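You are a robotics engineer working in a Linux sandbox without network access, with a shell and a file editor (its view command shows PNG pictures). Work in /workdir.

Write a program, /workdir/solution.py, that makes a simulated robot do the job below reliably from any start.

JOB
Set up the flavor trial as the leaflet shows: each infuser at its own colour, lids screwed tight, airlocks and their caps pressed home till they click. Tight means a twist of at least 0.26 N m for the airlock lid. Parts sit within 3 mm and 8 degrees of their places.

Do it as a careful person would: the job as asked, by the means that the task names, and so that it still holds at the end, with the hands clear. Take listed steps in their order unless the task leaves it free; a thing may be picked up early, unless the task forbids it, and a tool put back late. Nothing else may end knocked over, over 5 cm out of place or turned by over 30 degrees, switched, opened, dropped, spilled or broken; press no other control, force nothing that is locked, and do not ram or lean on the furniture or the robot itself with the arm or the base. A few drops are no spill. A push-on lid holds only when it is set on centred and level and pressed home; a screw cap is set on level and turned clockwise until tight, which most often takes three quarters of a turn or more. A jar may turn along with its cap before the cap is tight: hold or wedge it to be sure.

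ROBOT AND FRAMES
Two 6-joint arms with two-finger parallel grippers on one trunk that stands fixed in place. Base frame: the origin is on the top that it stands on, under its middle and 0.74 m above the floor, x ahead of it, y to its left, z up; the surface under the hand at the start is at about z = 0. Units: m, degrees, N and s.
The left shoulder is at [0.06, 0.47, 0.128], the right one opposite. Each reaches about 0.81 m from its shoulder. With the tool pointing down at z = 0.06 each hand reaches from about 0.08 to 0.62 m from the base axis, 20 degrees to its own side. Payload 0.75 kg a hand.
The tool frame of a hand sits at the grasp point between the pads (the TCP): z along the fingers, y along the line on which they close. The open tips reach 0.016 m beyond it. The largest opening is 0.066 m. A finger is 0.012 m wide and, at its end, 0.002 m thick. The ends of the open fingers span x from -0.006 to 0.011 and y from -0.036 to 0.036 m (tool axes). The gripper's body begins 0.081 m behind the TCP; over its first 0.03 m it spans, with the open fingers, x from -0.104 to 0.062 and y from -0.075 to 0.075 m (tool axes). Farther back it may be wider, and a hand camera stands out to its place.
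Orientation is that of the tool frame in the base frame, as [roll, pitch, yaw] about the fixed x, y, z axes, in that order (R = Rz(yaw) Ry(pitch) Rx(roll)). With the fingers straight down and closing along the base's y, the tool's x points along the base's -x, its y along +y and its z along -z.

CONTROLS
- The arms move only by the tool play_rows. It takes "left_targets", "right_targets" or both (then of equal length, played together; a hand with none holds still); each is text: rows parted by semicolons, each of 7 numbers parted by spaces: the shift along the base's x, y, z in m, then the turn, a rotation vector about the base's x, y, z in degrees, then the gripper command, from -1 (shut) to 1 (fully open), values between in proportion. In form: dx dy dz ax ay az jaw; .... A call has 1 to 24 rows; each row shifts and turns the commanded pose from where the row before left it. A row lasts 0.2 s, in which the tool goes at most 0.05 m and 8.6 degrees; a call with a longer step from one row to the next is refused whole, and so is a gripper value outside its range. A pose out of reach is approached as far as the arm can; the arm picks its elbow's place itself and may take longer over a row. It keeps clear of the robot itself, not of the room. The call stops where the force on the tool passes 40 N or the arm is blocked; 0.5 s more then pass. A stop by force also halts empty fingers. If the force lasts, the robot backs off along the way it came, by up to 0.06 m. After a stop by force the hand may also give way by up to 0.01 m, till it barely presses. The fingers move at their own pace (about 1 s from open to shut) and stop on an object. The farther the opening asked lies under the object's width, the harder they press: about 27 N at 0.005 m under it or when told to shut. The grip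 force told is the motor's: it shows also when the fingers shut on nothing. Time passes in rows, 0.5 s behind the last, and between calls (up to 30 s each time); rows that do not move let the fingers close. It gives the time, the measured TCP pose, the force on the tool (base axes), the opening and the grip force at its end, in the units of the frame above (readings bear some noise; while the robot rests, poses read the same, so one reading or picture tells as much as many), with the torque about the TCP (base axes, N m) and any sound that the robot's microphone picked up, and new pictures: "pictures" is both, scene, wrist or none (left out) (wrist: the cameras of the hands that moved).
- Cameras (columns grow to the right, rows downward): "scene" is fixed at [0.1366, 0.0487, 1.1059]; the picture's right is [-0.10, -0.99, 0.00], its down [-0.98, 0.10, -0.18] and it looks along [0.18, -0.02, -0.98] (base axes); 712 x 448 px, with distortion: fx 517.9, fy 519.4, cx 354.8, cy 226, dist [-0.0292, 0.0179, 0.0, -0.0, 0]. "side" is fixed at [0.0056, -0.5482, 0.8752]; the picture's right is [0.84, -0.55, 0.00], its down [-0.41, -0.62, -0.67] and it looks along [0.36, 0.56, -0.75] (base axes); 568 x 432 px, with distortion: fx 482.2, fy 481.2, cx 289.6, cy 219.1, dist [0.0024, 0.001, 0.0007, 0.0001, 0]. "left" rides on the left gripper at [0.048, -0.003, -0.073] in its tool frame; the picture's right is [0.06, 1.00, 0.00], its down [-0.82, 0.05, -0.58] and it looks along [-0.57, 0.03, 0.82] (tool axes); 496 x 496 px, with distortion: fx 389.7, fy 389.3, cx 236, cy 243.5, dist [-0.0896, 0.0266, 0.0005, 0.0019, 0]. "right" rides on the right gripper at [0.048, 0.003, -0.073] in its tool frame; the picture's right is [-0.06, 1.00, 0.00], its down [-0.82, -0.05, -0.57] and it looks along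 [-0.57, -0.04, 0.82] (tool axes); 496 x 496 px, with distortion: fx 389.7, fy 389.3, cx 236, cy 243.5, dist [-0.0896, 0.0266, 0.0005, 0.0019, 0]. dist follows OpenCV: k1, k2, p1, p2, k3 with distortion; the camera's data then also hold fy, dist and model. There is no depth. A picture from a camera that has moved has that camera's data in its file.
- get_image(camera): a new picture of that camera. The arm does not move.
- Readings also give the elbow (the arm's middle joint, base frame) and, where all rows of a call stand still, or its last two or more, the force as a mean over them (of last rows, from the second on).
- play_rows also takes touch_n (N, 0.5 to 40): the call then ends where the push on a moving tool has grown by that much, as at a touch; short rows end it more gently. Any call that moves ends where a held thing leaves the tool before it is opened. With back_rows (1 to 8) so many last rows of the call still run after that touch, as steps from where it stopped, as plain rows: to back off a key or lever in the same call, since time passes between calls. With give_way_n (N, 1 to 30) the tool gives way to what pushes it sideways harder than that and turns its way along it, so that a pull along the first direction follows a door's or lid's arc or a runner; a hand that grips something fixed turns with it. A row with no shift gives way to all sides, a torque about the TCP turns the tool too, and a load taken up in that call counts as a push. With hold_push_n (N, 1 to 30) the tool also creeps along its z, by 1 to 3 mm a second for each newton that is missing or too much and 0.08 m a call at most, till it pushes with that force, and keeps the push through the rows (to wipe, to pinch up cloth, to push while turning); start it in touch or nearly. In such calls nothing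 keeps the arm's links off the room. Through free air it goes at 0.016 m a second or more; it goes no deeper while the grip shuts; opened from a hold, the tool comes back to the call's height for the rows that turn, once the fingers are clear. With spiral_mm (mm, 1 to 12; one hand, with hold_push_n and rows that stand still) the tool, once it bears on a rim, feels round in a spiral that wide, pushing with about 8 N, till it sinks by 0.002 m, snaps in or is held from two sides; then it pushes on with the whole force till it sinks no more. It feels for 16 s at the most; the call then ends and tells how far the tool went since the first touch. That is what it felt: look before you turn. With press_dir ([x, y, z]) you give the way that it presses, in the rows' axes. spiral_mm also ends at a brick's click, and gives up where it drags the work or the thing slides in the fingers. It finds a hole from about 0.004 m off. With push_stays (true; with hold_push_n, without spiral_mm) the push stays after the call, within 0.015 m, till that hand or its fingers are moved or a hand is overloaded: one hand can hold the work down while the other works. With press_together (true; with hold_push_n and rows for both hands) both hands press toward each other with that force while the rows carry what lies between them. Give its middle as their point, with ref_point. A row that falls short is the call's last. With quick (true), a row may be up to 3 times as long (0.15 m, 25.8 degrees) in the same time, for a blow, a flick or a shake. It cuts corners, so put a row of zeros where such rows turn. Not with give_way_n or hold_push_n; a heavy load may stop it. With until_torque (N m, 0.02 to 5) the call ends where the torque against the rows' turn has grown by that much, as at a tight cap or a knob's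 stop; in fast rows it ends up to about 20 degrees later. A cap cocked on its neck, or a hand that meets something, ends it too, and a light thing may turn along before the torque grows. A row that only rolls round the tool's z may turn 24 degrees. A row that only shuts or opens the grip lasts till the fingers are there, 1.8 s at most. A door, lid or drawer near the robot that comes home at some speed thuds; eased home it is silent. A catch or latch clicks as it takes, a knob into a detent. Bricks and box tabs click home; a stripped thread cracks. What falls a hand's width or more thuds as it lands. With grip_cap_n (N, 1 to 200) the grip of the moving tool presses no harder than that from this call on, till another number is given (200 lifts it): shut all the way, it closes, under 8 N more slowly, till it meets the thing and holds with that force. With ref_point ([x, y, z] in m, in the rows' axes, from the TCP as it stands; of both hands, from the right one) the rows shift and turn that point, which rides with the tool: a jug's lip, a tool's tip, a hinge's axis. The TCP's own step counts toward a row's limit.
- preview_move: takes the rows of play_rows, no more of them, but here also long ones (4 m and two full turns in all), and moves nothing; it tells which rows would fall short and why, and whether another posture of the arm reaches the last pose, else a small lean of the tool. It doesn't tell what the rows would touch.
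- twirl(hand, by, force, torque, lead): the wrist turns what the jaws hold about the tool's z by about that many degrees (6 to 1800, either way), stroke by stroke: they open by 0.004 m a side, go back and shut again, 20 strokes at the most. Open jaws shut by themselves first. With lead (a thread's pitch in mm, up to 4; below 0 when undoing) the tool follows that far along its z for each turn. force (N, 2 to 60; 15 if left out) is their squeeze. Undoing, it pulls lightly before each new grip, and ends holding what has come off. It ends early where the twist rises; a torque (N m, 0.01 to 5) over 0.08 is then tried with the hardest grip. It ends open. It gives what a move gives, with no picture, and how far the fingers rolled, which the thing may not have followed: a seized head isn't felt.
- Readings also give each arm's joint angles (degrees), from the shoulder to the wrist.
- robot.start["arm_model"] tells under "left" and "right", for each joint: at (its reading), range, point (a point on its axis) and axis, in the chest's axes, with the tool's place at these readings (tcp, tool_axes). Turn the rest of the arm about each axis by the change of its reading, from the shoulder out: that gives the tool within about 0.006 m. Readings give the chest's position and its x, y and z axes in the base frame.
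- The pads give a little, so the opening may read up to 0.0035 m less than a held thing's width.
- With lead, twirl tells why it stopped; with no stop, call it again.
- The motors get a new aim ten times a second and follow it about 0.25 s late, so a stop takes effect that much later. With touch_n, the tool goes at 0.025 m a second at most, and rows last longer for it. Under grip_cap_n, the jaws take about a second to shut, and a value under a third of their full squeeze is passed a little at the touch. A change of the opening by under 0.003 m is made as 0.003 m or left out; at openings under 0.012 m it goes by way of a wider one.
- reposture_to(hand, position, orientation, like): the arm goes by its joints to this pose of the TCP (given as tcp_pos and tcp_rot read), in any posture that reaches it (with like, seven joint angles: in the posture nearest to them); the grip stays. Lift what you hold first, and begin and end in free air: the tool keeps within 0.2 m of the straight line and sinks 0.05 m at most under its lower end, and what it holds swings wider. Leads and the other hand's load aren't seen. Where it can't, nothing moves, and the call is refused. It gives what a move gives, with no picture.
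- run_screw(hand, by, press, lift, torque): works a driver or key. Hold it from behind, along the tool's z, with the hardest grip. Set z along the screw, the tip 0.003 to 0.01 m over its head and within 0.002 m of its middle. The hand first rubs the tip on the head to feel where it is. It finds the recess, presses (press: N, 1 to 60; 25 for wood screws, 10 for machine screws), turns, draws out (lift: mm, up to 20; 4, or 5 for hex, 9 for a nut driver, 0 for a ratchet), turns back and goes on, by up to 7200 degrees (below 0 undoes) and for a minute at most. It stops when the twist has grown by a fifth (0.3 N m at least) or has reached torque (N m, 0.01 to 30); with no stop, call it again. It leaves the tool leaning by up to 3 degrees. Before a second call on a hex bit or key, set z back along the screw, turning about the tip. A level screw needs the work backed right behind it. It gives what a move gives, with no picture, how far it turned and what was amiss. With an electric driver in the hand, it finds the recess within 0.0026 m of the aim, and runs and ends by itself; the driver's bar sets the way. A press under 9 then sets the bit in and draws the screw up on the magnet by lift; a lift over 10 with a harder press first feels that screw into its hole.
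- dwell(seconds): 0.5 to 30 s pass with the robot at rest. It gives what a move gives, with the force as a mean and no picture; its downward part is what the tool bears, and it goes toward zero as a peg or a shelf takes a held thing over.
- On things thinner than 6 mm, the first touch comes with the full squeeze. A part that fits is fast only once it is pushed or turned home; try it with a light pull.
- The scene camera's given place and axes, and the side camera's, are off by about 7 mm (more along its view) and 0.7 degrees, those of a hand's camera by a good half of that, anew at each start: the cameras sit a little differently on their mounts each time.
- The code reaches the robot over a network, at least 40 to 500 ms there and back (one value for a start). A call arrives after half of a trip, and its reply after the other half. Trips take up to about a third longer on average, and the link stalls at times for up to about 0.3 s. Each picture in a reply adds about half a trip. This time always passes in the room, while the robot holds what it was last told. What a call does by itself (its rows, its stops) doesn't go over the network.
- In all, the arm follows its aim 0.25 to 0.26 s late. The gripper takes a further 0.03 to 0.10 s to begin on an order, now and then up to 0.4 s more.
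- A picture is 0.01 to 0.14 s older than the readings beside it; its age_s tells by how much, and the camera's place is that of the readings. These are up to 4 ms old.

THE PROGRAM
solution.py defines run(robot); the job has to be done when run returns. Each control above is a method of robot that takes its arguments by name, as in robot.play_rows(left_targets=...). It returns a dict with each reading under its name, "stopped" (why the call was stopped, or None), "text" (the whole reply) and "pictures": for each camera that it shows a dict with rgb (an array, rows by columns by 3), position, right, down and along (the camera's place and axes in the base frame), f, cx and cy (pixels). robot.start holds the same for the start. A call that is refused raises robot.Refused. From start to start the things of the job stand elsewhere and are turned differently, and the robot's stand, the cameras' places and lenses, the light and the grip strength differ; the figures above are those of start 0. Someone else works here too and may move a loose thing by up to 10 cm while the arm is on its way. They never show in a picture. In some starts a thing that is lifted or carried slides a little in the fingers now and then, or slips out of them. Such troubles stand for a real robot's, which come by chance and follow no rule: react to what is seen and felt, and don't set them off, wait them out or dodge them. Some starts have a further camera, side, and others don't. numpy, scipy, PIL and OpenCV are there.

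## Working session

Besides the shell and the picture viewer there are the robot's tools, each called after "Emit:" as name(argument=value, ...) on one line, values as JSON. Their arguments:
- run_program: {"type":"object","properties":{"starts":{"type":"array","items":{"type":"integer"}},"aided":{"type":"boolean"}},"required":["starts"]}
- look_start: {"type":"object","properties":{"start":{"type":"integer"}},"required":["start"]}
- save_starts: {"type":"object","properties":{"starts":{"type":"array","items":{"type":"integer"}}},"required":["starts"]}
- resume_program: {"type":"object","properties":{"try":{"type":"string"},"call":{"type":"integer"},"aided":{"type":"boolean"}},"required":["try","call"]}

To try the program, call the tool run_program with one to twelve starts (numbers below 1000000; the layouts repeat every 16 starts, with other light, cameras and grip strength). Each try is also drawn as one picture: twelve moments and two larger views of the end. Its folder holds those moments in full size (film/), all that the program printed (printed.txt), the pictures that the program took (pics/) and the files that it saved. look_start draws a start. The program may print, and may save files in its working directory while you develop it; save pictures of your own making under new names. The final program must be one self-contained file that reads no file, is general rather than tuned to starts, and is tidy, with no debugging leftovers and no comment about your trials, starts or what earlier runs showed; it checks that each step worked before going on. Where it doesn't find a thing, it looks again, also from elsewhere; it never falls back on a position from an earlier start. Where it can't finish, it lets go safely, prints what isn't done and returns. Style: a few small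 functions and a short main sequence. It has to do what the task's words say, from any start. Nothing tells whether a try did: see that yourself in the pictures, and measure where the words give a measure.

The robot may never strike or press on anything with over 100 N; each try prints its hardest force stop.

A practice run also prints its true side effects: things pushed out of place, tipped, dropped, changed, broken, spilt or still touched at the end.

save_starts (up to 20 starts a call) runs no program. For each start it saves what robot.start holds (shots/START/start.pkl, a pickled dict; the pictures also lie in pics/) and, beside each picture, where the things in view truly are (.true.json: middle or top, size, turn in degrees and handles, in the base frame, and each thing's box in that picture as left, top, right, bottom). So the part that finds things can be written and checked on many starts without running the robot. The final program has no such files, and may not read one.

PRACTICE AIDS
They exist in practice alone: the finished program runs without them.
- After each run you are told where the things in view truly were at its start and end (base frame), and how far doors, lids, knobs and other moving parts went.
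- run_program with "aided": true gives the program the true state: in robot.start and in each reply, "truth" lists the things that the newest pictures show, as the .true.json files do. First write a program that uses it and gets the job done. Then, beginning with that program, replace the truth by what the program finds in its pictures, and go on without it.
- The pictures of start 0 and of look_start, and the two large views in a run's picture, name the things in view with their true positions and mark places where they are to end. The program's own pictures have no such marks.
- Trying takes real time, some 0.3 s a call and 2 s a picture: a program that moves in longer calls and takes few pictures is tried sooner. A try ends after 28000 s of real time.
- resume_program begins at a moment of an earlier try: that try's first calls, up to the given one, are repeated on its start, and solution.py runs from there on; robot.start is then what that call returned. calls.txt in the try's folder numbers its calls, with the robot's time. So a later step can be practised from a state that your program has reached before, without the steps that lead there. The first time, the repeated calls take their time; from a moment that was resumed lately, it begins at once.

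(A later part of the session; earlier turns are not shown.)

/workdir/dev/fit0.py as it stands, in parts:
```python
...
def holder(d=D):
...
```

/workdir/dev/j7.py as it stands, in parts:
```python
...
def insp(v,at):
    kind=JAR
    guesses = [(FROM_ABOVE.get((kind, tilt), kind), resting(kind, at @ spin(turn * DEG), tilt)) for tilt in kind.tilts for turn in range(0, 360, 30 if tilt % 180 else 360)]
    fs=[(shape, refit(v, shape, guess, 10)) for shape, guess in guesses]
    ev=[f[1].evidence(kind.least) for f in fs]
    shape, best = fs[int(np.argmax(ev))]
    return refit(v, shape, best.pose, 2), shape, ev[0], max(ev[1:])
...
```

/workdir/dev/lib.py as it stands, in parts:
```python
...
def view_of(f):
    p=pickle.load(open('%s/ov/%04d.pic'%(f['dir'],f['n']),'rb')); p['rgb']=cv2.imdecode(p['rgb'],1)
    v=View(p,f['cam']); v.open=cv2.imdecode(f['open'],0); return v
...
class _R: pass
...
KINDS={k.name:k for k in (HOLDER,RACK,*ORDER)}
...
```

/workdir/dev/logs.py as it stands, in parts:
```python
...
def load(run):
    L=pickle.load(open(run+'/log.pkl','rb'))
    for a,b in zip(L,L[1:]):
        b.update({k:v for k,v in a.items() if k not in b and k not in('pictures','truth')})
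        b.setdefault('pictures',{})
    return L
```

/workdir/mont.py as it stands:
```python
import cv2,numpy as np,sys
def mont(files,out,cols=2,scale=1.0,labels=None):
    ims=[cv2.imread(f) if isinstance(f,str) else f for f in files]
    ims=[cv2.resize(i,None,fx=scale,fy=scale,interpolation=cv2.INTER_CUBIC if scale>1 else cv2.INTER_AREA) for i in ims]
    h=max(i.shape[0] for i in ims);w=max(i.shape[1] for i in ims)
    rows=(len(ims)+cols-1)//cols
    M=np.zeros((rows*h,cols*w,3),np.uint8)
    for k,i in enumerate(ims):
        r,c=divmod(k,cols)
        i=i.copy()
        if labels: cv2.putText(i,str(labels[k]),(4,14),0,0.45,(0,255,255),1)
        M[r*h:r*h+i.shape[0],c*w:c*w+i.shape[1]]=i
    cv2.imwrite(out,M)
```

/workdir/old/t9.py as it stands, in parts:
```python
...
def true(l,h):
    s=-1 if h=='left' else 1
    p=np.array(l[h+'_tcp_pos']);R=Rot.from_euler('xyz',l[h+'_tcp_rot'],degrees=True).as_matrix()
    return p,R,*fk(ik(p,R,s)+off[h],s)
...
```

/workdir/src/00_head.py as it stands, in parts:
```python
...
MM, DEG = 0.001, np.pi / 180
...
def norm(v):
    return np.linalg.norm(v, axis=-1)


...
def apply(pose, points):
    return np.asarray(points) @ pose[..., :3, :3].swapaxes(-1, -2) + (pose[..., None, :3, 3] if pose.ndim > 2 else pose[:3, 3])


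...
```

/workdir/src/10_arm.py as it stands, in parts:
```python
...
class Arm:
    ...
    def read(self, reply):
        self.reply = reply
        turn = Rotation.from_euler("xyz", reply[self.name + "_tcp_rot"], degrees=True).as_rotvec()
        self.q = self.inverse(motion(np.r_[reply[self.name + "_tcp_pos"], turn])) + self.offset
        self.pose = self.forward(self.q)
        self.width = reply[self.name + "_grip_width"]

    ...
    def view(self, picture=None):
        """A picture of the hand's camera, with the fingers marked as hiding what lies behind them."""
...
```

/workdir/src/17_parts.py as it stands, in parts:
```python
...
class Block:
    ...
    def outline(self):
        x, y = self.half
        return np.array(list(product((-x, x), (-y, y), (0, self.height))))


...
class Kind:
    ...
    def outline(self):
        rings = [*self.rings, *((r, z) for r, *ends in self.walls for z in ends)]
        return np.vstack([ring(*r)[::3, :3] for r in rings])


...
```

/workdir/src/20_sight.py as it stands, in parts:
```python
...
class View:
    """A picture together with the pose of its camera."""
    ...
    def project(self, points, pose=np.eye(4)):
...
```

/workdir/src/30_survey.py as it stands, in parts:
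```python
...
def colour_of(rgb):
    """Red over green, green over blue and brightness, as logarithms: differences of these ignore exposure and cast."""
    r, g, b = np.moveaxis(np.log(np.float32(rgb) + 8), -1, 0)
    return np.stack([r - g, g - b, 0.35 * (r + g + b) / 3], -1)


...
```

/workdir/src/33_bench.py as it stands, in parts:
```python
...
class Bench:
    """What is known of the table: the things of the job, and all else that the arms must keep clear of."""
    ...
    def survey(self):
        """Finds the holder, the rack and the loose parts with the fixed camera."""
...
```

View /workdir/v/a.png

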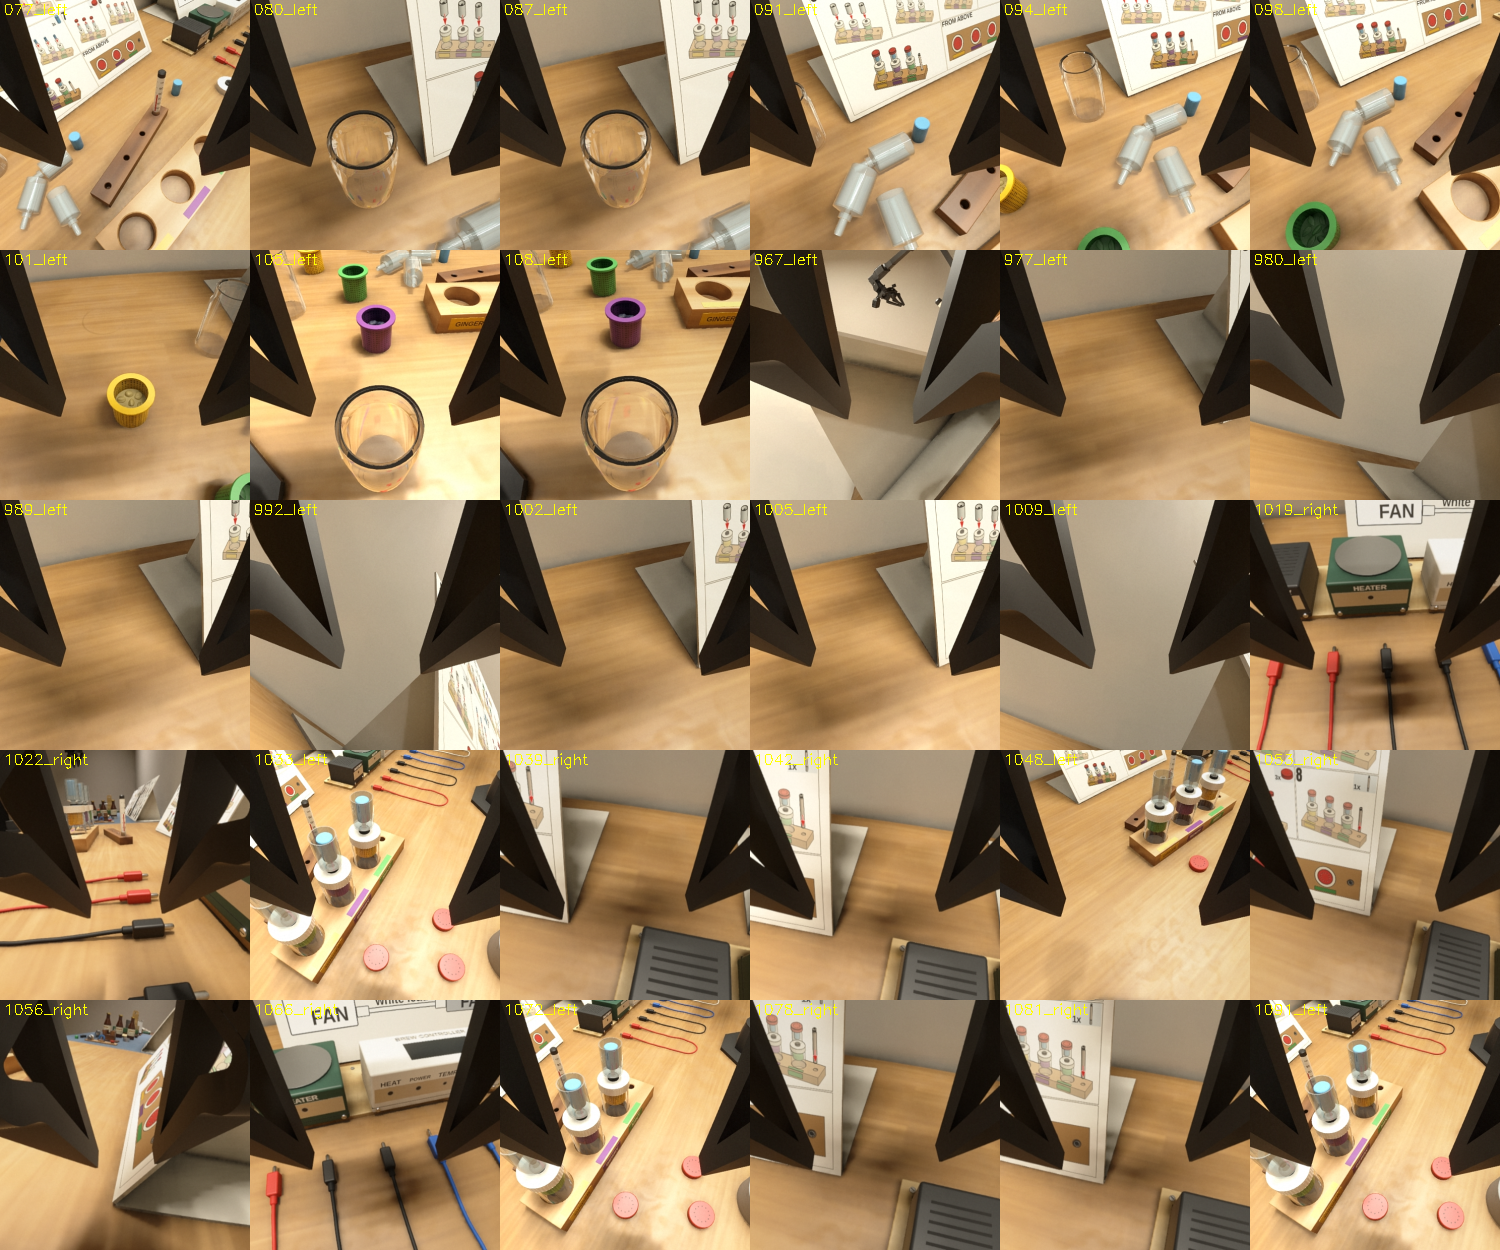

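```bash
cd /workdir && ls dev | tr '\n' ' '; echo; ls shots | sort -n | tr '\n' ' '; echo; ls runs | wc -l; ls runs | sed 's/.*start//' | sort -n | uniq | wc -l; du -sh runs; df -h /workdir | tail -1; cat dev/log.py | head -150
```

```text
base0.py benches.pkl bodies.pkl cam0.py cfg.json data.py deep_new.py deep_old.py drop.py e1.py e10.py e11.py e12.py e13.py e14.py e15.py e16.py e17.py e2.py e3.py e4.py e5.py e6.py e7.py e71.py e72.py e73.py e74.py e8.py e9.py fit0.py j1.py j2.py j3.py j3_neck.pkl j3_old.pkl j4.py j5.py j6.py j7.py j8.py j9.py k1.py k2.py k3.py kin.py lib.py log.py logs.py lying_jars.pkl offsets.pkl plot.py pm2.py rec.py sol_048.py sol_050.py state.pkl sub.py t1.py t10.py t11.py t12.py t13.py t14.py t15.py t16.py t17.py t18.py t19.py t2.py t20.py t21.py t22.py t23.py t24.py t25.py t26.py t27.py t28.py t29.py t3.py t30.py t31.py t32.py t328.py t33.py t34.py t35.py t36.py t37.py t4.py t41.py t43.py t44.py t45.py t46.py t47.py t48.py t49.py t5.py t50.py t51.py t52.py t53.py t54.py t55.py t56.py t57.py t58.py t59.py t6.py t60.py t61.py t62.py t63.py t64.py t65.py t66.py t67.py t68.py t69.py t7.py t70.py t71.py t72.py t73.py t74.py t75.py t76.py t77.py t78.py t79.py t8.py t80.py t9.py t90.py t91.py t92.py t93.py x.py x1.py x2.py x3.py x4.py x5.py x6.py x7.py x8.py x9.py zoom.py 
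0 1 2 3 4 5 6 7 8 9 10 11 12 13 14 15 328 
305
229
30G	runs
/dev/vda        252G   32G   51G  39% /


# ======================= dev layer (never in the final program)
import pickle as _pk, os as _os, time as _time, traceback as _tb, json as _json, sys as _sys
np.set_printoptions(suppress=True, precision=1, linewidth=220)
class _D: n = 0; truth = []; fits = []; ov = {}; robot = None; t = 0; bench = None; log = None
_CFG = _json.load(open('/workdir/dev/cfg.json'))
def say(*a):
    if _D.log is None: _D.log = open('dev.txt', 'w')
    print('[%d]' % _D.n, *a, file=_D.log, flush=True)
class Recorder:
    def __init__(s, robot): s._r = robot; s.start = robot.start; s.Refused = robot.Refused
    def __getattr__(s, name):
        f = getattr(s._r, name)
        def g(**kw):
            o = f(**kw); _D.n += 1; _D.t = o.get('t', _D.t)
            if o.get('truth'): _D.truth = o['truth']
            for p in (o.get('pictures') or {}).values(): p['n'] = _D.n
            h = [l for l in o['text'].splitlines() if l.startswith('heard')]
            if h: say('   HEARD', h)
            u = [l for l in o['text'].splitlines() if not re.match(r'(t|.*joints allow.*|left_.*|right_.*|chest.*|heard.*|stopped.*|truth.*):', l)]
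            if u and name == 'play_rows' and not o.get('stopped') and u != getattr(_D, 'u', None): say('   TEXT', str(u)[:250]); _D.u = u
            if o.get('stopped'): say('   STOPPED', o['stopped'][:150])
            if _D.bench is not None and name != 'get_image':
                nm = 'left' if 'left_targets' in kw or kw.get('hand') == 'left' else 'right'; P = np.array(o[nm + '_tcp_pos']); fr = _sys._getframe(1); ch = []
                while fr and len(ch) < 4: ch.append(fr.f_code.co_name); fr = fr.f_back; ch = [c for c in ch if c not in ('play', '_play2', 'go', '_go2', 'g')]
                T = sorted((t for t in _D.truth if norm(np.array(t['centre'][:2]) - P[:2]) < .05), key=lambda t: -t['centre'][2])[:3]
                if not hasattr(_D, 'cl'): _D.cl = open('calls.log', 'w')
                print(_D.n, nm[0], '<'.join(ch[:2]), (P * 1000).round(1), 'F', np.array(o[nm + '_ft_force']), 'w %.1f' % (o[nm + '_grip_width'] * 1000), *['%s%s/%s/%.0f' % (t['name'].split()[-1][:3], [round(v * 1000) for v in t['centre']], t['tilt'], t['yaw']) for t in T], file=_D.cl, flush=True)
            return o
        return g
def _true(name, at):
    T = [t for t in _D.truth if name.split()[-1] in t['name'] and ('holder' in name) == ('holder' in t['name'])]
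    return min(T, key=lambda t: norm(np.array(t['centre']) - at), default=None)
_fit = fit
def fit(view, edges_for, pose, sigma, pivot=np.zeros(3), draws=4000):
    f = _fit(view, edges_for, pose, sigma, pivot, draws); kind = getattr(edges_for, '__self__', None); n = view.picture.get('n', 0); who = _sys._getframe(1).f_code.co_name
    if who in ('refit', 'see_in_stack', '<genexpr>', 'fit_tipped', 'within'): who = _sys._getframe(2).f_code.co_name
    if who == '<listcomp>' or (who == 'inspect' and sigma[1] > .005): who = '<genexpr>'
    if n not in _D.ov: _D.ov = {n: view.rgb[..., ::-1].copy()}; _os.makedirs('ov', exist_ok=True); _pk.dump(dict(view.picture, rgb=cv2.imencode('.png', view.rgb)[1]), open('ov/%04d.pic' % n, 'wb'))
    uv, _, seen = view.lay(edges_for((inv(f.pose) @ view.pose)[:3, 3]), f.pose); im = _D.ov[n]
    for p, s in zip(uv, seen):
        if abs(p).max() < 5000: cv2.circle(im, (int(round(p[0])), int(round(p[1]))), 1, ((0, 255, 0) if f.match > getattr(kind, 'least', .3) else (0, 0, 255)) if s else (128, 128, 128), -1)
    cv2.imwrite('ov/%04d.jpg' % n, im[::-1, ::-1] if im.shape[0] == im.shape[1] else im)
    txt = ''; t = None
    if kind is not None:
        c = apply(f.pose, [0, 0, kind.height / 2]); t = _true(kind.name, c)
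        txt = 'moved %s' % ((c - apply(pose, [0, 0, kind.height / 2])) * 1000) + (' tilt %.1f' % (np.arccos(min(f.pose[2, 2], 1)) / DEG))
        if t and norm(c - t['centre']) < .05: txt += ' | err %s tilt %s' % ((c - t['centre']) * 1000, t['tilt'])
    _D.fits.append(dict(n=n, who=who, kind=getattr(kind, 'name', None), cam=view.pose, open=cv2.imencode('.png', view.open)[1], prior=pose, sigma=sigma, pivot=pivot, pose=f.pose, match=f.match, truth=t))
    if who != '<genexpr>' or f.match > .45: say('  fit', who, getattr(kind, 'name', 'fingers').split()[-1], '%.2f/%.2f' % (f.match, f.seen), txt)
    return f
def _wrap(name, before=None, after=None):
    f = globals()[name]
    def g(*a, **k):
        if before: say(name, before(*a, **k))
        r = f(*a, **k)
        if after: say(name, '->', after(r, *a, **k))
        return r
    globals()[name] = g
    for k in FASTENINGS:
        if FASTENINGS[k] is f: FASTENINGS[k] = g
def _mv(m):
    if m.arm is None: return 'none'
    g = untwisted(inv(m.part.pose) @ m.take)
    return '%s %s slot %s tilt %.0f head %.0f open %.0f cost %.1f turn %s at %s' % (m.part.kind.name, m.arm.name, m.slot, np.arctan2(g[0, 2], -g[2, 2]) / DEG, bearing(-m.take[:3, 0]) / DEG, m.opening * 1000, m.cost, m.direct, m.part.middle()[:3, 3] * 1000)
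def _T(at):
    L = _true('lid', at); J = _true('jar', at - [0, 0, .05]); H = _true('holder', at)
    if not (L and J and H): return ''
    return '| lid %s/%s rel %.0f jar %.0f holder %s %.0f' % ([round(v * 1000) for v in L['centre']], L['tilt'], (L['yaw'] - J['yaw']) % 360, J['yaw'], [round(v * 1000) for v in H['centre'][:2]], H['yaw'])
def _st(a): r = a.reply; return 'F %s Mz %.2f w %.1f g %.0f' % (np.array(r[a.name + '_ft_force']), r[a.name + '_moment'][2], a.width * 1000, r[a.name + '_gripper_force'])
_wrap('pick_up', lambda b, m: _mv(m), lambda r, b, m: _mv(r) + ' ' + _st(r.arm) + ' grasp off %s' % ((inv(r.arm.grasp) @ shift(z=r.part.kind.hold))[:3, 3] * 1000))
_wrap('reach_in', None, lambda r, a, p: '%s %s' % ((inv(p) @ a.pose)[:3, 3] * 1000, _st(a)))
_wrap('lower', None, lambda r, a, s, k: '%s %s' % (r, ' '.join(_D.trace[-12:])))
_wrap('twist', None, lambda r, a, c, an, l=np.zeros(3): '%.2f lean %.1f q6 %.0f off %s z %.1f %s %s' % (r, norm(l) / DEG, a.sign * a.q[5] / DEG, (a.pose - c)[:2, 3] * 1000, a.pose[2, 3] * 1000, _st(a), _T(c[:3, 3])))
for _n in ('screw_down', 'press_home'): _wrap(_n, lambda b, p: '%s slot %s' % (p.kind.name, p.slot))
_wrap('spot', None, lambda r, v, t, *a: '%s %.2f %s%s' % (t.kind.name, r[0], r[1][:2, 3] * 1000, ' fallen' if a and a[0] else ''))
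_wrap('set_down', lambda b, a: a.held.kind.name)
_play = Arm.play; _D.trace = []
def _play2(s, path, **kw):
    r = _play(s, path, **kw); who = _sys._getframe(1).f_code.co_name; up = 2 + (_sys._getframe(2).f_code.co_name == '_go2'); who2 = _sys._getframe(up).f_code.co_name if who == 'go' else who
    e = (s.pose - s.forward(path[-1]))[:3, 3] * 1000
    if r == 'fell short': say('   FELL SHORT', who2, e)
    if who2 == 'line_up': _D.trace = []
    if who2 == 'settle' and _sys._getframe(up + 2).f_code.co_name == 'lower': _D.trace.append('s(%.1f,%.1f,%.1f)' % tuple(e))
    if who2 == 'lower':
        _D.trace.append('%.0f(%.1f,%.1f,%.1f|%.0f)' % (_sys._getframe(up).f_locals['height'] * 1000, *e, s.reply[s.name + '_ft_force'][2]))
    if who2 == 'press_home': L = _sys._getframe(up if who == 'go' else 1).f_locals; say('   press', L.get('force'), (s.pose - L['pose'] @ L['grasp'])[:3, 3] * 1000, _st(s))
    return r
Arm.play = _play2
def _dump(bench):
    rs = bench.robot; bench.robot = None
    for a in bench.arms: a.robot = None
    keep = [a.reply for a in bench.arms]
    for a in bench.arms: a.reply = {k: v for k, v in a.reply.items() if k != 'pictures'}
    st = dict(arms=[dict(vars(a)) for a in bench.arms], bench={k: v for k, v in vars(bench).items() if k not in ('arms', 'parts', 'holder', 'rack', 'thermometer', 'tried')},
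              things=[{k: v for k, v in vars(t).items() if k != 'kind'} for t in [bench.holder, bench.rack, *bench.parts]])
    st['bench']['clutter'] = bench.clutter.astype(np.float16)
    st['bench']['bare'] = (dict(bench.bare.picture, rgb=cv2.imencode('.png', bench.bare.rgb)[1]), bench.bare.pose, cv2.imencode('.png', bench.bare.open)[1])
    _os.makedirs('st', exist_ok=True); _pk.dump(st, open('st/%d.pkl' % _D.n, 'wb'))
    bench.robot = rs
    for a, r in zip(bench.arms, keep): a.robot = rs; a.reply = r
def _step(f):
    def g(bench, *a):
        if f.__name__ == 'advance':
            _dump(bench); say('=== advance', a[0].name, 't %.0f' % _D.t)
            if a[0].name == _CFG.get('stop_at'): raise KeyboardInterrupt
        elif f.__name__ in ('locate', 'clear_away') and getattr(_D, 'resumed', 0) and _sys._getframe(1).f_code.co_name == 'persist': return
        elif f.__name__ == 'free_hands': say('=== recover')
        try: f(bench, *a)
        except (Mishap, bench.robot.Refused) as m:
            if _sys._getframe(1).f_code.co_name == 'persist':
                say('!!! MISHAP', m); _D.mishaps = getattr(_D, 'mishaps', 0) + 1
                if _D.mishaps >= _CFG.get('mishaps', 3): raise KeyboardInterrupt
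            raise
    return g
_prepare = prepare
def prepare(bench):
    _D.bench = bench
    if bench.robot.start.get('t', 0) < 1 : return _prepare(bench)
    _D.resumed = 1
    run_dir, _D.n = _CFG['resume']; st = _pk.load(open('/workdir/runs/%s/st/%d.pkl' % (run_dir, _D.n), 'rb'))
    for a, d in zip(bench.arms, st['arms']): vars(a).update(d, robot=bench.robot)
    vars(bench).update(st['bench'], robot=bench.robot); bench.clutter = bench.clutter.astype(np.float32)
    p, c, o = bench.bare; bench.bare = View(dict(p, rgb=cv2.imdecode(p['rgb'], 1)), c); bench.bare.open = cv2.imdecode(o, 0)
    for t, d in zip([bench.holder, bench.rack, *bench.parts], st['things']): vars(t).update(d)
advance, locate, clear_away, free_hands, prepare = map(_step, (advance, locate, clear_away, free_hands, prepare))
_init = Arm.__init__
def _init2(s, robot, name):
    if robot.start.get('t', 0) >= 1 or 'arm_model' not in robot.start:
        class R: start = _pk.load(open('/workdir/shots/0/start.pkl', 'rb'))
        _init(s, R, name); s.robot = robot
    else: _init(s, robot, name)
Arm.__init__ = _init2
_run = run
def run(robot):
    t0 = _time.time()
    try: _run(Recorder(robot))
    except KeyboardInterrupt: pass
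    except Exception: say(_tb.format_exc()); print(_tb.format_exc()[-900:])
    finally:
        _pk.dump(_D.fits, open('fits.pkl', 'wb')); say('END t %.0f real %.0f cpu %.0f mem %.0f' % (_D.t, _time.time() - t0, _time.process_time(), __import__('resource').getrusage(0).ru_maxrss / 1e3))
```

```bash
cd /workdir && cat > dev/g1.py <<'E'
# collect first overview of each start, and the truth of each layout
import glob,json,os,pickle,numpy as np
def truth(s):
    T=[]
    for f in glob.glob(f'/workdir/shots/{s}/pics/*.true.json'):
        for t in json.load(open(f))['things']:
            if not any(t['name']==u['name'] and np.linalg.norm(np.subtract(t['centre'],u['centre']))<.005 for u in T): T.append(t)
    return T
O={}
for d in sorted(glob.glob('/workdir/runs/*_start*')):
    s=int(d.split('start')[1]); 
    if int(d.split('/')[-1][:3])<37: continue
    P=sorted(glob.glob(d+'/pics/*_scene.json'),key=lambda f:int(f.split('/')[-1].split('_')[0]))
    P=[p for p in P if 0<int(p.split('/')[-1].split('_')[0])<20]
    if P: O[s]=P[0][:-5]
print(len(O))
L={k:truth(k) for k in range(16)}
for k in L: print(k,len(L[k]),sorted(t['name'].split()[-1][:4] for t in L[k]))
a=truth(328)
print([(t['name'],min(np.linalg.norm(np.subtract(t['centre'],u['centre'])) for u in L[8] if u['name']==t['name'])) for t in a])
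pickle.dump((O,L),open('/workdir/dev/overviews.pkl','wb'))
E
python3 dev/g1.py
```

```text
209
0 16 ['bell', 'bell', 'bell', 'body', 'body', 'cap', 'hold', 'infu', 'infu', 'infu', 'jar', 'jar', 'jar', 'lid', 'lid', 'ther']
1 16 ['bell', 'bell', 'bell', 'body', 'body', 'cap', 'hold', 'infu', 'infu', 'infu', 'jar', 'jar', 'jar', 'lid', 'lid', 'ther']
2 16 ['bell', 'bell', 'bell', 'body', 'body', 'cap', 'hold', 'infu', 'infu', 'infu', 'jar', 'jar', 'jar', 'lid', 'lid', 'ther']
3 16 ['bell', 'bell', 'bell', 'body', 'body', 'cap', 'hold', 'infu', 'infu', 'infu', 'jar', 'jar', 'jar', 'lid', 'lid', 'ther']
4 16 ['bell', 'bell', 'bell', 'body', 'body', 'cap', 'hold', 'infu', 'infu', 'infu', 'jar', 'jar', 'jar', 'lid', 'lid', 'ther']
5 16 ['bell', 'bell', 'bell', 'body', 'body', 'cap', 'hold', 'infu', 'infu', 'infu', 'jar', 'jar', 'jar', 'lid', 'lid', 'ther']
6 16 ['bell', 'bell', 'bell', 'body', 'body', 'cap', 'hold', 'infu', 'infu', 'infu', 'jar', 'jar', 'jar', 'lid', 'lid', 'ther']
7 16 ['bell', 'bell', 'bell', 'body', 'body', 'cap', 'hold', 'infu', 'infu', 'infu', 'jar', 'jar', 'jar', 'lid', 'lid', 'ther']
8 16 ['bell', 'bell', 'bell', 'body', 'body', 'cap', 'hold', 'infu', 'infu', 'infu', 'jar', 'jar', 'jar', 'lid', 'lid', 'ther']
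9 16 ['bell', 'bell', 'bell', 'body', 'body', 'cap', 'hold', 'infu', 'infu', 'infu', 'jar', 'jar', 'jar', 'lid', 'lid', 'ther']
10 16 ['bell', 'bell', 'bell', 'body', 'body', 'cap', 'hold', 'infu', 'infu', 'infu', 'jar', 'jar', 'jar', 'lid', 'lid', 'ther']
11 16 ['bell', 'bell', 'bell', 'body', 'body', 'cap', 'hold', 'infu', 'infu', 'infu', 'jar', 'jar', 'jar', 'lid', 'lid', 'ther']
12 16 ['bell', 'bell', 'bell', 'body', 'body', 'cap', 'hold', 'infu', 'infu', 'infu', 'jar', 'jar', 'jar', 'lid', 'lid', 'ther']
13 16 ['bell', 'bell', 'bell', 'body', 'body', 'cap', 'hold', 'infu', 'infu', 'infu', 'jar', 'jar', 'jar', 'lid', 'lid', 'ther']
14 16 ['bell', 'bell', 'bell', 'body', 'body', 'cap', 'hold', 'infu', 'infu', 'infu', 'jar', 'jar', 'jar', 'lid', 'lid', 'ther']
15 16 ['bell', 'bell', 'bell', 'body', 'body', 'cap', 'hold', 'infu', 'infu', 'infu', 'jar', 'jar', 'jar', 'lid', 'lid', 'ther']
[('jar holder', np.float64(0.0)), ('trial jar', np.float64(0.0)), ('ginger infuser', np.float64(0.0)), ('airlock bell', np.float64(0.0)), ('trial jar', np.float64(0.0)), ('berry infuser', np.float64(0.0)), ('airlock bell', np.float64(0.0)), ('trial jar', np.float64(0.0)), ('mint infuser', np.float64(0.0)), ('airlock bell', np.float64(0.0)), ('stick thermometer', np.float64(0.0)), ('airlock lid', np.float64(0.0)), ('airlock body', np.float64(0.0)), ('airlock cap', np.float64(0.0)), ('airlock lid', np.float64(0.0)), ('airlock body', np.float64(0.0))]
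```

```bash
cd /workdir && cat > dev/g2.py <<'E'
exec(open('/workdir/dev/lib.py').read())
import time
cv2.setNumThreads(1)
O,L=pickle.load(open('/workdir/dev/overviews.pkl','rb'))
def pic(f):
    p=json.load(open(f+'.json')); p['rgb']=cv2.imread(f+'.png')[...,::-1].copy(); return p
r=_R(); r.start=pickle.load(open('/workdir/shots/0/start.pkl','rb'))
R={}
for s in sorted(O)[int(sys.argv[1])::2]:
    b=Bench(r); v=View(pic(O[s])); b.overview=lambda: v
    b.survey()
    R[s]=dict(holder=b.holder.pose,rack=b.rack.pose,tags=b.tags,parts=[(p.kind.name,p.look,p.likeness,p.pose) for p in b.parts if p.pose is not None])
pickle.dump(R,open(f'/workdir/dev/surv_{sys.argv[2]}_{sys.argv[1]}.pkl','wb'))
E
export OMP_NUM_THREADS=1 OPENBLAS_NUM_THREADS=1; time (timeout 570 python3 dev/g2.py 0 old & timeout 570 python3 dev/g2.py 1 old; wait); ls dev/surv*
```

```text
real	9m30.020s
user	18m40.848s
sys	0m1.729s
ls: cannot access 'dev/surv*': No such file or directory
```

```bash
cd /workdir && mkdir -p dev/surv && cat > dev/g2.py <<'E'
exec(open('/workdir/dev/lib.py').read())
import time,os
cv2.setNumThreads(1)
O,L=pickle.load(open('/workdir/dev/overviews.pkl','rb'))
def pic(f):
    p=json.load(open(f+'.json')); p['rgb']=cv2.imread(f+'.png')[...,::-1].copy(); return p
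r=_R(); r.start=pickle.load(open('/workdir/shots/0/start.pkl','rb'))
for s in sorted(O)[::-1][int(sys.argv[1])::2]:
    out=f'/workdir/dev/surv/{sys.argv[2]}_{s}.pkl'
    if os.path.exists(out): continue
    t=time.time()
    b=Bench(r); v=View(pic(O[s])); b.overview=lambda: v
    b.survey()
    pickle.dump(dict(holder=b.holder.pose,rack=b.rack.pose,tags=b.tags,parts=[(p.kind.name,p.look,p.likeness,p.pose) for p in b.parts if p.pose is not None]),open(out,'wb'))
    print(s,time.time()-t,flush=True)
E
export OMP_NUM_THREADS=1 OPENBLAS_NUM_THREADS=1; (nohup timeout 2400 python3 dev/g2.py 0 old > dev/g2_0.log 2>&1 &) ; (nohup timeout 2400 python3 dev/g2.py 1 old > dev/g2_1.log 2>&1 &) ; sleep 60; cat dev/g2_0.log dev/g2_1.log; cat src/10_arm.py | head -260
```

```text
335 8.989346742630005
333 8.814113140106201
331 8.89045524597168
329 8.765136480331421
327 8.939306259155273
325 8.722609996795654
334 9.329115867614746
332 8.961333751678467
330 8.93265151977539
328 8.541891098022461
326 9.120641708374023
324 8.939652919769287
# ---------------------------------------------------------------- arms

ELBOW, FOREARM, HAND = np.array([0.0595, 0.0, 0.3]), 0.3, 0.2
LOWEST, HIGHEST = DEG * np.array([[-172, -100, 5, -172, -102, -172], [172, 68, 170, 172, 122, 172]])
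FRICTION_BAND = DEG * np.array([0.3, 0.55, 0.5, 0.14, 0.1, 0.2])
STIFFNESS = np.array([200, 230, 240, 80, 80, 80])
WIDEST, PAD = 0.066, 0.003
CAMERA = shift(0.048, 0, -0.073) @ pitch(-35 * DEG)


def box(x0, x1, y, z0, z1):
    """Balls (x, y, z, radius) that fill a box."""
    return [(*p, 0.005) for p in product(*(np.linspace(a, b, int((b - a) / 0.024) + 2) for a, b in ((x0, x1), (-y, y), (z0, z1))))]


BULK = np.array(box(-0.027, 0.027, 0.075, -0.11, -0.06) + box(0.03, 0.062, 0.02, -0.1, -0.066) + box(-0.12, -0.03, 0.03, -0.13, -0.081)
                + [(0, 0, z, 0.045) for z in (-0.14, -0.18, -0.22)])
FINGER = np.array([(x, y, z, 0) for z in np.linspace(0.015, -0.057, 10) for y in (0, 0.0086 - 0.44 * z) for x in
                   np.linspace(np.interp(z, [-0.057, 0.015], [-0.03, -0.0025]), np.interp(z, [-0.055, -0.04, 0.015], [0.028, 0.017, 0.008]), 3)])


def finger_outlines(opening):
    """The corners of what each finger hides from the hand's camera, in the tool frame."""
    corners = np.array([(-0.003, 0, 0.015), (0.009, 0, 0.015), (-0.014, 0, -0.05), (0.022, 0.014, -0.04), (0, 0.06, -0.04)]) + [0, opening / 2, 0]
    return np.array([corners, corners * [1, -1, 1]])


def leaning(heading, tilt=0.0):
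    """The tool pointing down, leant by tilt toward the heading, which is also the way that its camera looks."""
    return spin(heading) @ pitch(np.pi - tilt)


class Arm:
    """One arm. Its joint readings are off by constant angles (offset), and so is the seat of its camera (mount)."""

    def __init__(self, robot, name):
        self.robot, self.name = robot, name
        self.sign = -1 if name == "left" else 1
        self.shoulder = np.add(robot.start["arm_model"][name]["point"][1], robot.start["chest position"])
        self.offset, self.slack, self.opening, self.bumps = np.zeros(6), np.zeros(6), WIDEST, []
        self.held, self.grasp, self.parked, self.clicked = None, None, False, False
        self.read(robot.start)
        self.aim, self.command = self.q, self.pose
        self.mount = inv(self.pose) @ View(robot.start["pictures"][name]).pose

    def links(self, q):
        """The poses of elbow and tool."""
        s = self.sign
        elbow = shift(*self.shoulder) @ spin(s * q[0]) @ pitch(q[1]) @ shift(*ELBOW) @ pitch(q[2])
        return elbow, elbow @ shift(z=FOREARM) @ spin(s * q[3]) @ pitch(q[4]) @ spin(s * q[5]) @ shift(z=HAND)

    def forward(self, q):
        return self.links(q)[1]

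    def span(self, pose):
        return norm(pose[:3, 3] - HAND * pose[:3, 2] - self.shoulder)

    def inverse(self, pose):
        s, upper, kink = self.sign, norm(ELBOW), np.arctan2(ELBOW[0], ELBOW[2])
        wrist, span = pose[:3, 3] - HAND * pose[:3, 2] - self.shoulder, np.clip(self.span(pose), 0.05, 0.6057)
        lift = np.arctan2(norm(wrist[:2]), wrist[2]) - kink - np.arccos((upper**2 + span**2 - FOREARM**2) / (2 * upper * span))
        bend = np.pi + kink - np.arccos((upper**2 + FOREARM**2 - span**2) / (2 * upper * FOREARM))
        m = (spin(bearing(wrist)) @ pitch(lift + bend)).T @ pose
        return np.array([s * bearing(wrist), lift, bend, s * bearing(m[:, 2]), np.arccos(np.clip(m[2, 2], -1, 1)),
                         s * np.arctan2(m[2, 1], -m[2, 0])])

    def joints(self, pose):
        """The joint angles for a pose, as far as their ranges allow."""
        return self.inverse(pose).clip(LOWEST, HIGHEST)

    def strain(self, pose):
        """What it costs to work at a pose: nothing while the joints are far from their limits and the hand has met nothing there."""
        q, span = self.inverse(pose), self.span(pose)
        limits = np.maximum(LOWEST - q, q - HIGHEST)
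        if span > 0.604 or limits.max() > 0 or q[4] < 12 * DEG:
            return np.inf
        bumps = sum(norm((bump - pose)[:3, 3]) < 0.03 and angle_between(bump, pose) < 25 * DEG for bump in self.bumps)
        return (8 * bumps + excess(limits, -12 * DEG, 5 * DEG).sum() + excess(span, 0.565, 0.018) + excess(span, 0.594, 0.002)
                + excess(-span, -0.26, 0.03) + excess(-q[4], -30 * DEG, 10 * DEG) + excess(abs(q[3]), 20 * DEG, 70 * DEG))

    def balls(self, pose, opening, load=None):
        """Middles and radii of balls that stand for forearm and hand, and for a load given by its outline in the tool frame."""
        finger = FINGER + [0, opening / 2, 0, 0]
        balls = np.vstack([BULK, finger, finger * [1, -1, 1, 1], np.zeros((0, 4)) if load is None else np.c_[load, 0 * load[:, 0]]])
        forearm = np.linspace(self.links(self.inverse(pose))[0][:3, 3], pose[:3, 3] - HAND * pose[:3, 2], 7)
        return np.vstack([apply(pose, balls[:, :3]), forearm]), np.r_[balls[:, 3], [0.045] * 7]

    def raised(self, pose, level):
        """The pose lifted to a level, and drawn in toward the shoulder where it would be out of reach there."""
        pose = shift(z=max(level - pose[2, 3], 0)) @ pose
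        wrist = pose[:3, 3] - HAND * pose[:3, 2] - self.shoulder
        return shift(*wrist[:2] * min(np.sqrt(0.597**2 - wrist[2]**2) / norm(wrist[:2]) - 1, 0)) @ pose

    def leaning_on(self, force):
        """How far the joints have to be led beyond their place to bear on something with a force."""
        return np.array([(self.forward(self.q + e) - self.pose)[:3, 3] @ force for e in 1e-5 * np.eye(6)]) / 1e-5 / STIFFNESS

    def read(self, reply):
        self.reply = reply
        turn = Rotation.from_euler("xyz", reply[self.name + "_tcp_rot"], degrees=True).as_rotvec()
        self.q = self.inverse(motion(np.r_[reply[self.name + "_tcp_pos"], turn])) + self.offset
        self.pose = self.forward(self.q)
        self.width = reply[self.name + "_grip_width"]

    def play(self, path, band=FRICTION_BAND, **stops):
        """Leads the joints through the path, allowing for their friction. Gives the reason if the robot stopped short."""
        q, rows, lead = self.aim, [], self.inverse(self.command) - self.aim - self.slack
        for goal in path:
            self.slack += (np.sign(goal - q) * band - self.slack) * np.minimum(abs(goal - q) / (0.3 * DEG), 1)
            q, before, self.command = goal, self.command, self.forward((goal + self.slack + lead).clip(LOWEST - 2.5 * DEG, HIGHEST + 2.5 * DEG))
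            step = np.r_[(self.command - before)[:3, 3], twist_of(self.command @ inv(before))[3:] / DEG]
            n = int(max(norm(step[:3]) / 0.049, norm(step[3:]) / 8.5)) + 1
            rows += [" ".join(f"{v:.6f}" for v in [*step / n, 2 * self.opening / WIDEST - 1])] * n
        self.aim, self.parked = q, False
        for k in range(0, len(rows), 24):
            self.read(self.robot.play_rows(**{self.name + "_targets": ";".join(rows[k:k + 24])}, **stops))
            self.clicked |= bool(re.search("^heard.*(snap|click)", self.reply["text"], re.M))
            if self.reply["stopped"]:
                self.halt()
                return self.reply["stopped"]
            if short := "out of reach" in self.reply["text"]:
                break
        if short or norm((self.pose - self.forward(q))[:3, 3]) > 0.08 or angle_between(self.pose, self.forward(q)) > 15 * DEG:
            self.halt()
            self.anchor()
            return "fell short"

    def relax(self):
        """Stops pushing, and stays where it is."""
        self.play([self.q], band=0)

    def halt(self):
        self.aim, self.command, self.slack = self.q, self.forward(self.q - self.offset), np.zeros(6)

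    def anchor(self):
        """Sends the arm to the pose that it was led to, so that the robot's commanded pose is known exactly."""
        turn = Rotation.from_matrix(self.command[:3, :3]).as_euler("xyz", degrees=True)
        with suppress(self.robot.Refused):
            self.read(self.robot.reposture_to(hand=self.name, position=self.command[:3, 3].tolist(), orientation=turn.tolist(),
                                              like=self.reply[self.name + "_joint angles"]))
        self.aim = self.q

    def go(self, path):
        stopped = self.play(path)
        if stopped and "left the tool" in stopped:
            raise Slip(f"a part slipped out of the {self.name} hand")
        if stopped:
            self.bumps.append(self.forward(path[-1]))
            self.blocked()

    def blocked(self, why="the hand has met something"):
        """Gives a step up, and notes the pose as one to keep away from."""
        self.bumps.append(self.pose)
        raise Mishap(why)

    def line(self, pose, step=0.03):
        """The joint path that takes the tool straight to a pose."""
        start = self.forward(self.aim)
        way = twist_of(inv(start) @ pose)
        n = int(max(norm(way[:3]) / step, norm(way[3:]) / 0.12)) + 1
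        return [self.joints(start @ motion(way * k / n)) for k in range(1, n + 1)]

    def climb(self, level, start):
        """The joint path from a pose up to a level: straight up, as far as the arm reaches so."""
        heights = np.linspace(start[2, 3], level, int(max(level - start[2, 3], 0) / 0.03) + 2)
        return [self.joints(self.raised(start, z)) for z in heights]

    def swing(self, q, start):
        """The joint path that turns all joints evenly."""
        n = int((abs(q - start) / [0.07, 0.07, 0.07, 0.12, 0.12, 0.13]).max()) + 1
        return [start + (q - start) * k / n for k in range(1, n + 1)]

    def settle(self, pose, within=0.7 * MM, tries=4):
        """Corrects what the soft joints leave, coming in from the side from which the tool will go on down."""
        goal = self.inverse(pose)
        back = goal - np.where(self.inverse(shift(z=-0.015) @ pose) - goal < -1e-3, -1, 1) * 0.35 * DEG
        for k in range(tries):
            self.aim = self.q if k < 2 else (self.q + goal) / 2
            self.go([back, back, (back + goal) / 2, goal])
            miss = norm((self.pose - pose)[:3, 3] * [1, 1, 0.4])
            if miss < within:
                break
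            if k and miss > 0.006:
                self.blocked()

    def grip(self, opening, force=20):
        self.opening = min(opening, WIDEST)
        self.play([self.aim], grip_cap_n=force)

    def view(self, picture=None):
        """A picture of the hand's camera, with the fingers marked as hiding what lies behind them."""
        picture = picture or self.robot.get_image(camera=self.name)["pictures"][self.name]
        view = View(picture, self.pose @ self.mount)
        for finger in finger_outlines(self.width):
            view.hide(finger, self.pose)
        return view
```

```bash
cd /workdir && cat > dev/g3.py <<'E'
exec(open('/workdir/dev/lib.py').read())
import os
cv2.setNumThreads(1)
def tint_of(view, kind, pose):
    hull = cv2.convexHull(view.project(kind.outline(), pose).clip(-3000,3000).astype(np.int32))
    inside = cv2.fillConvexPoly(np.zeros_like(view.open), hull, 1)
    around = cv2.dilate(inside, np.ones((31, 31))) - cv2.dilate(inside, np.ones((7, 7)))
    a,b=(view.rgb[(m & view.open) > 0] for m in (inside, around))
    if len(a)<5 or len(b)<5: return None
    return colour_of(a), np.median(colour_of(b),0)
out=[]
for d in sorted(glob.glob('/workdir/runs/*_start*')):
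    if int(d.split('/')[-1][:3])<46 or not os.path.exists(d+'/fits.pkl'): continue
    try: F=pickle.load(open(d+'/fits.pkl','rb'))
    except Exception as e: continue
    for i,f in enumerate(F):
        if f['who'] not in ('inspect',) or f['kind'] not in KINDS: continue
        if i+1<len(F) and F[i+1]['n']==f['n'] and F[i+1]['who'] in('inspect','<genexpr>'): continue
        k=KINDS[f['kind']]
        if f['match']<0.36: continue
        f['dir']=d
        v=view_of(f); t=tint_of(v,k,f['pose'])
        if t is None: continue
        c=apply(f['pose'],[0,0,k.height/2]); tr=f['truth']
        err=norm(c-tr['centre']) if tr else np.nan
        px=t[0]-t[1]
        out.append(dict(d=d.split('/')[-1],n=f['n'],kind=k.name,match=f['match'],err=err,name=tr and tr['name'],px=px[np.random.default_rng(0).integers(len(px),size=400)],tilt=np.arccos(f['pose'][2,2])/DEG,pose=f['pose'],c=c))
pickle.dump(out,open('/workdir/dev/insp.pkl','wb'))
print(len(out))
E
sleep 570; cat dev/g2_0.log | wc -l
```

```text
81
```

```bash
cd /workdir && sleep 330; cat dev/g2_0.log dev/g2_1.log | wc -l; export OMP_NUM_THREADS=1 OPENBLAS_NUM_THREADS=1; time timeout 240 python3 dev/g3.py
```

```text
209
698
real	0m25.882s
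user	0m22.126s
sys	0m0.867s
```

```bash
cd /workdir && cat > dev/g4.py <<'E'
exec(open('/workdir/dev/lib.py').read())
np.set_printoptions(precision=2)
O,L=pickle.load(open('/workdir/dev/overviews.pkl','rb'))
tag=sys.argv[1]
R={s:pickle.load(open(f'/workdir/dev/surv/{tag}_{s}.pkl','rb')) for s in O}
def mid(k,p): return apply(p,[0,0,KINDS[k].height/2])[:2]
def off(s):
    h=[t for t in L[s%16] if 'holder' in t['name']][0]; return np.array(h['centre'][:2])-R[s]['holder'][:2,3]
bad=0
for lay in range(16):
    S=[s for s in R if s%16==lay]
    P={}
    for s in S:
        for k,look,lk,p in R[s]['parts']: P.setdefault((k,look),[]).append((s,lk,mid(k,p)+off(s)))
    for key,items in P.items():
        X=np.array([i[2] for i in items])
        for s,lk,c in items:
            support=(norm(X-c)<.025).sum()
            if support<len(S)*.5: print('layout',lay,'start',s,key,'likeness %.2f'%lk,c,'support',support,'of',len(S)); bad+=1
print(bad)
from collections import Counter
print(Counter(R[s]['tags'] for s in R))
for k in KINDS:
    lk=[p[2] for s in R for p in R[s]['parts'] if p[0]==k]
    if lk: print(k,np.percentile(lk,[0,1,5,25,50]))
E
python3 dev/g4.py old
```

```text
layout 5 start 53 ('infuser', 'yellow') likeness 0.50 [0.49 0.39] support 2 of 15
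layout 5 start 165 ('infuser', 'yellow') likeness 0.51 [0.49 0.4 ] support 5 of 15
layout 7 start 39 ('airlock body', 'white') likeness 0.44 [ 0.46 -0.34] support 1 of 12
layout 7 start 135 ('airlock body', 'white') likeness 0.56 [0.68 0.34] support 1 of 12
layout 7 start 39 ('airlock bell', 'blue') likeness 0.55 [ 0.4  -0.03] support 1 of 12
layout 8 start 248 ('airlock bell', 'blue') likeness 0.39 [0.7  0.19] support 2 of 14
layout 8 start 328 ('airlock bell', 'blue') likeness 0.43 [0.69 0.19] support 2 of 14
layout 12 start 188 ('lid', 'white') likeness 0.51 [ 0.39 -0.18] support 1 of 12
layout 12 start 188 ('airlock body', 'white') likeness 0.34 [ 0.21 -0.39] support 1 of 12
layout 12 start 188 ('airlock bell', 'blue') likeness 0.52 [ 0.07 -0.14] support 1 of 12
10
Counter({('yellow', 'purple', 'green'): 208, ('green', 'purple', 'yellow'): 1})
jar [0.33 0.43 0.55 0.74 0.79]
infuser [0.4  0.5  0.55 0.63 0.7 ]
lid [0.51 0.82 0.88 0.94 0.97]
airlock body [0.34 0.48 0.71 0.83 0.88]
airlock bell [0.39 0.53 0.74 0.84 0.93]
airlock cap [0.73 0.92 0.94 0.96 0.97]
```

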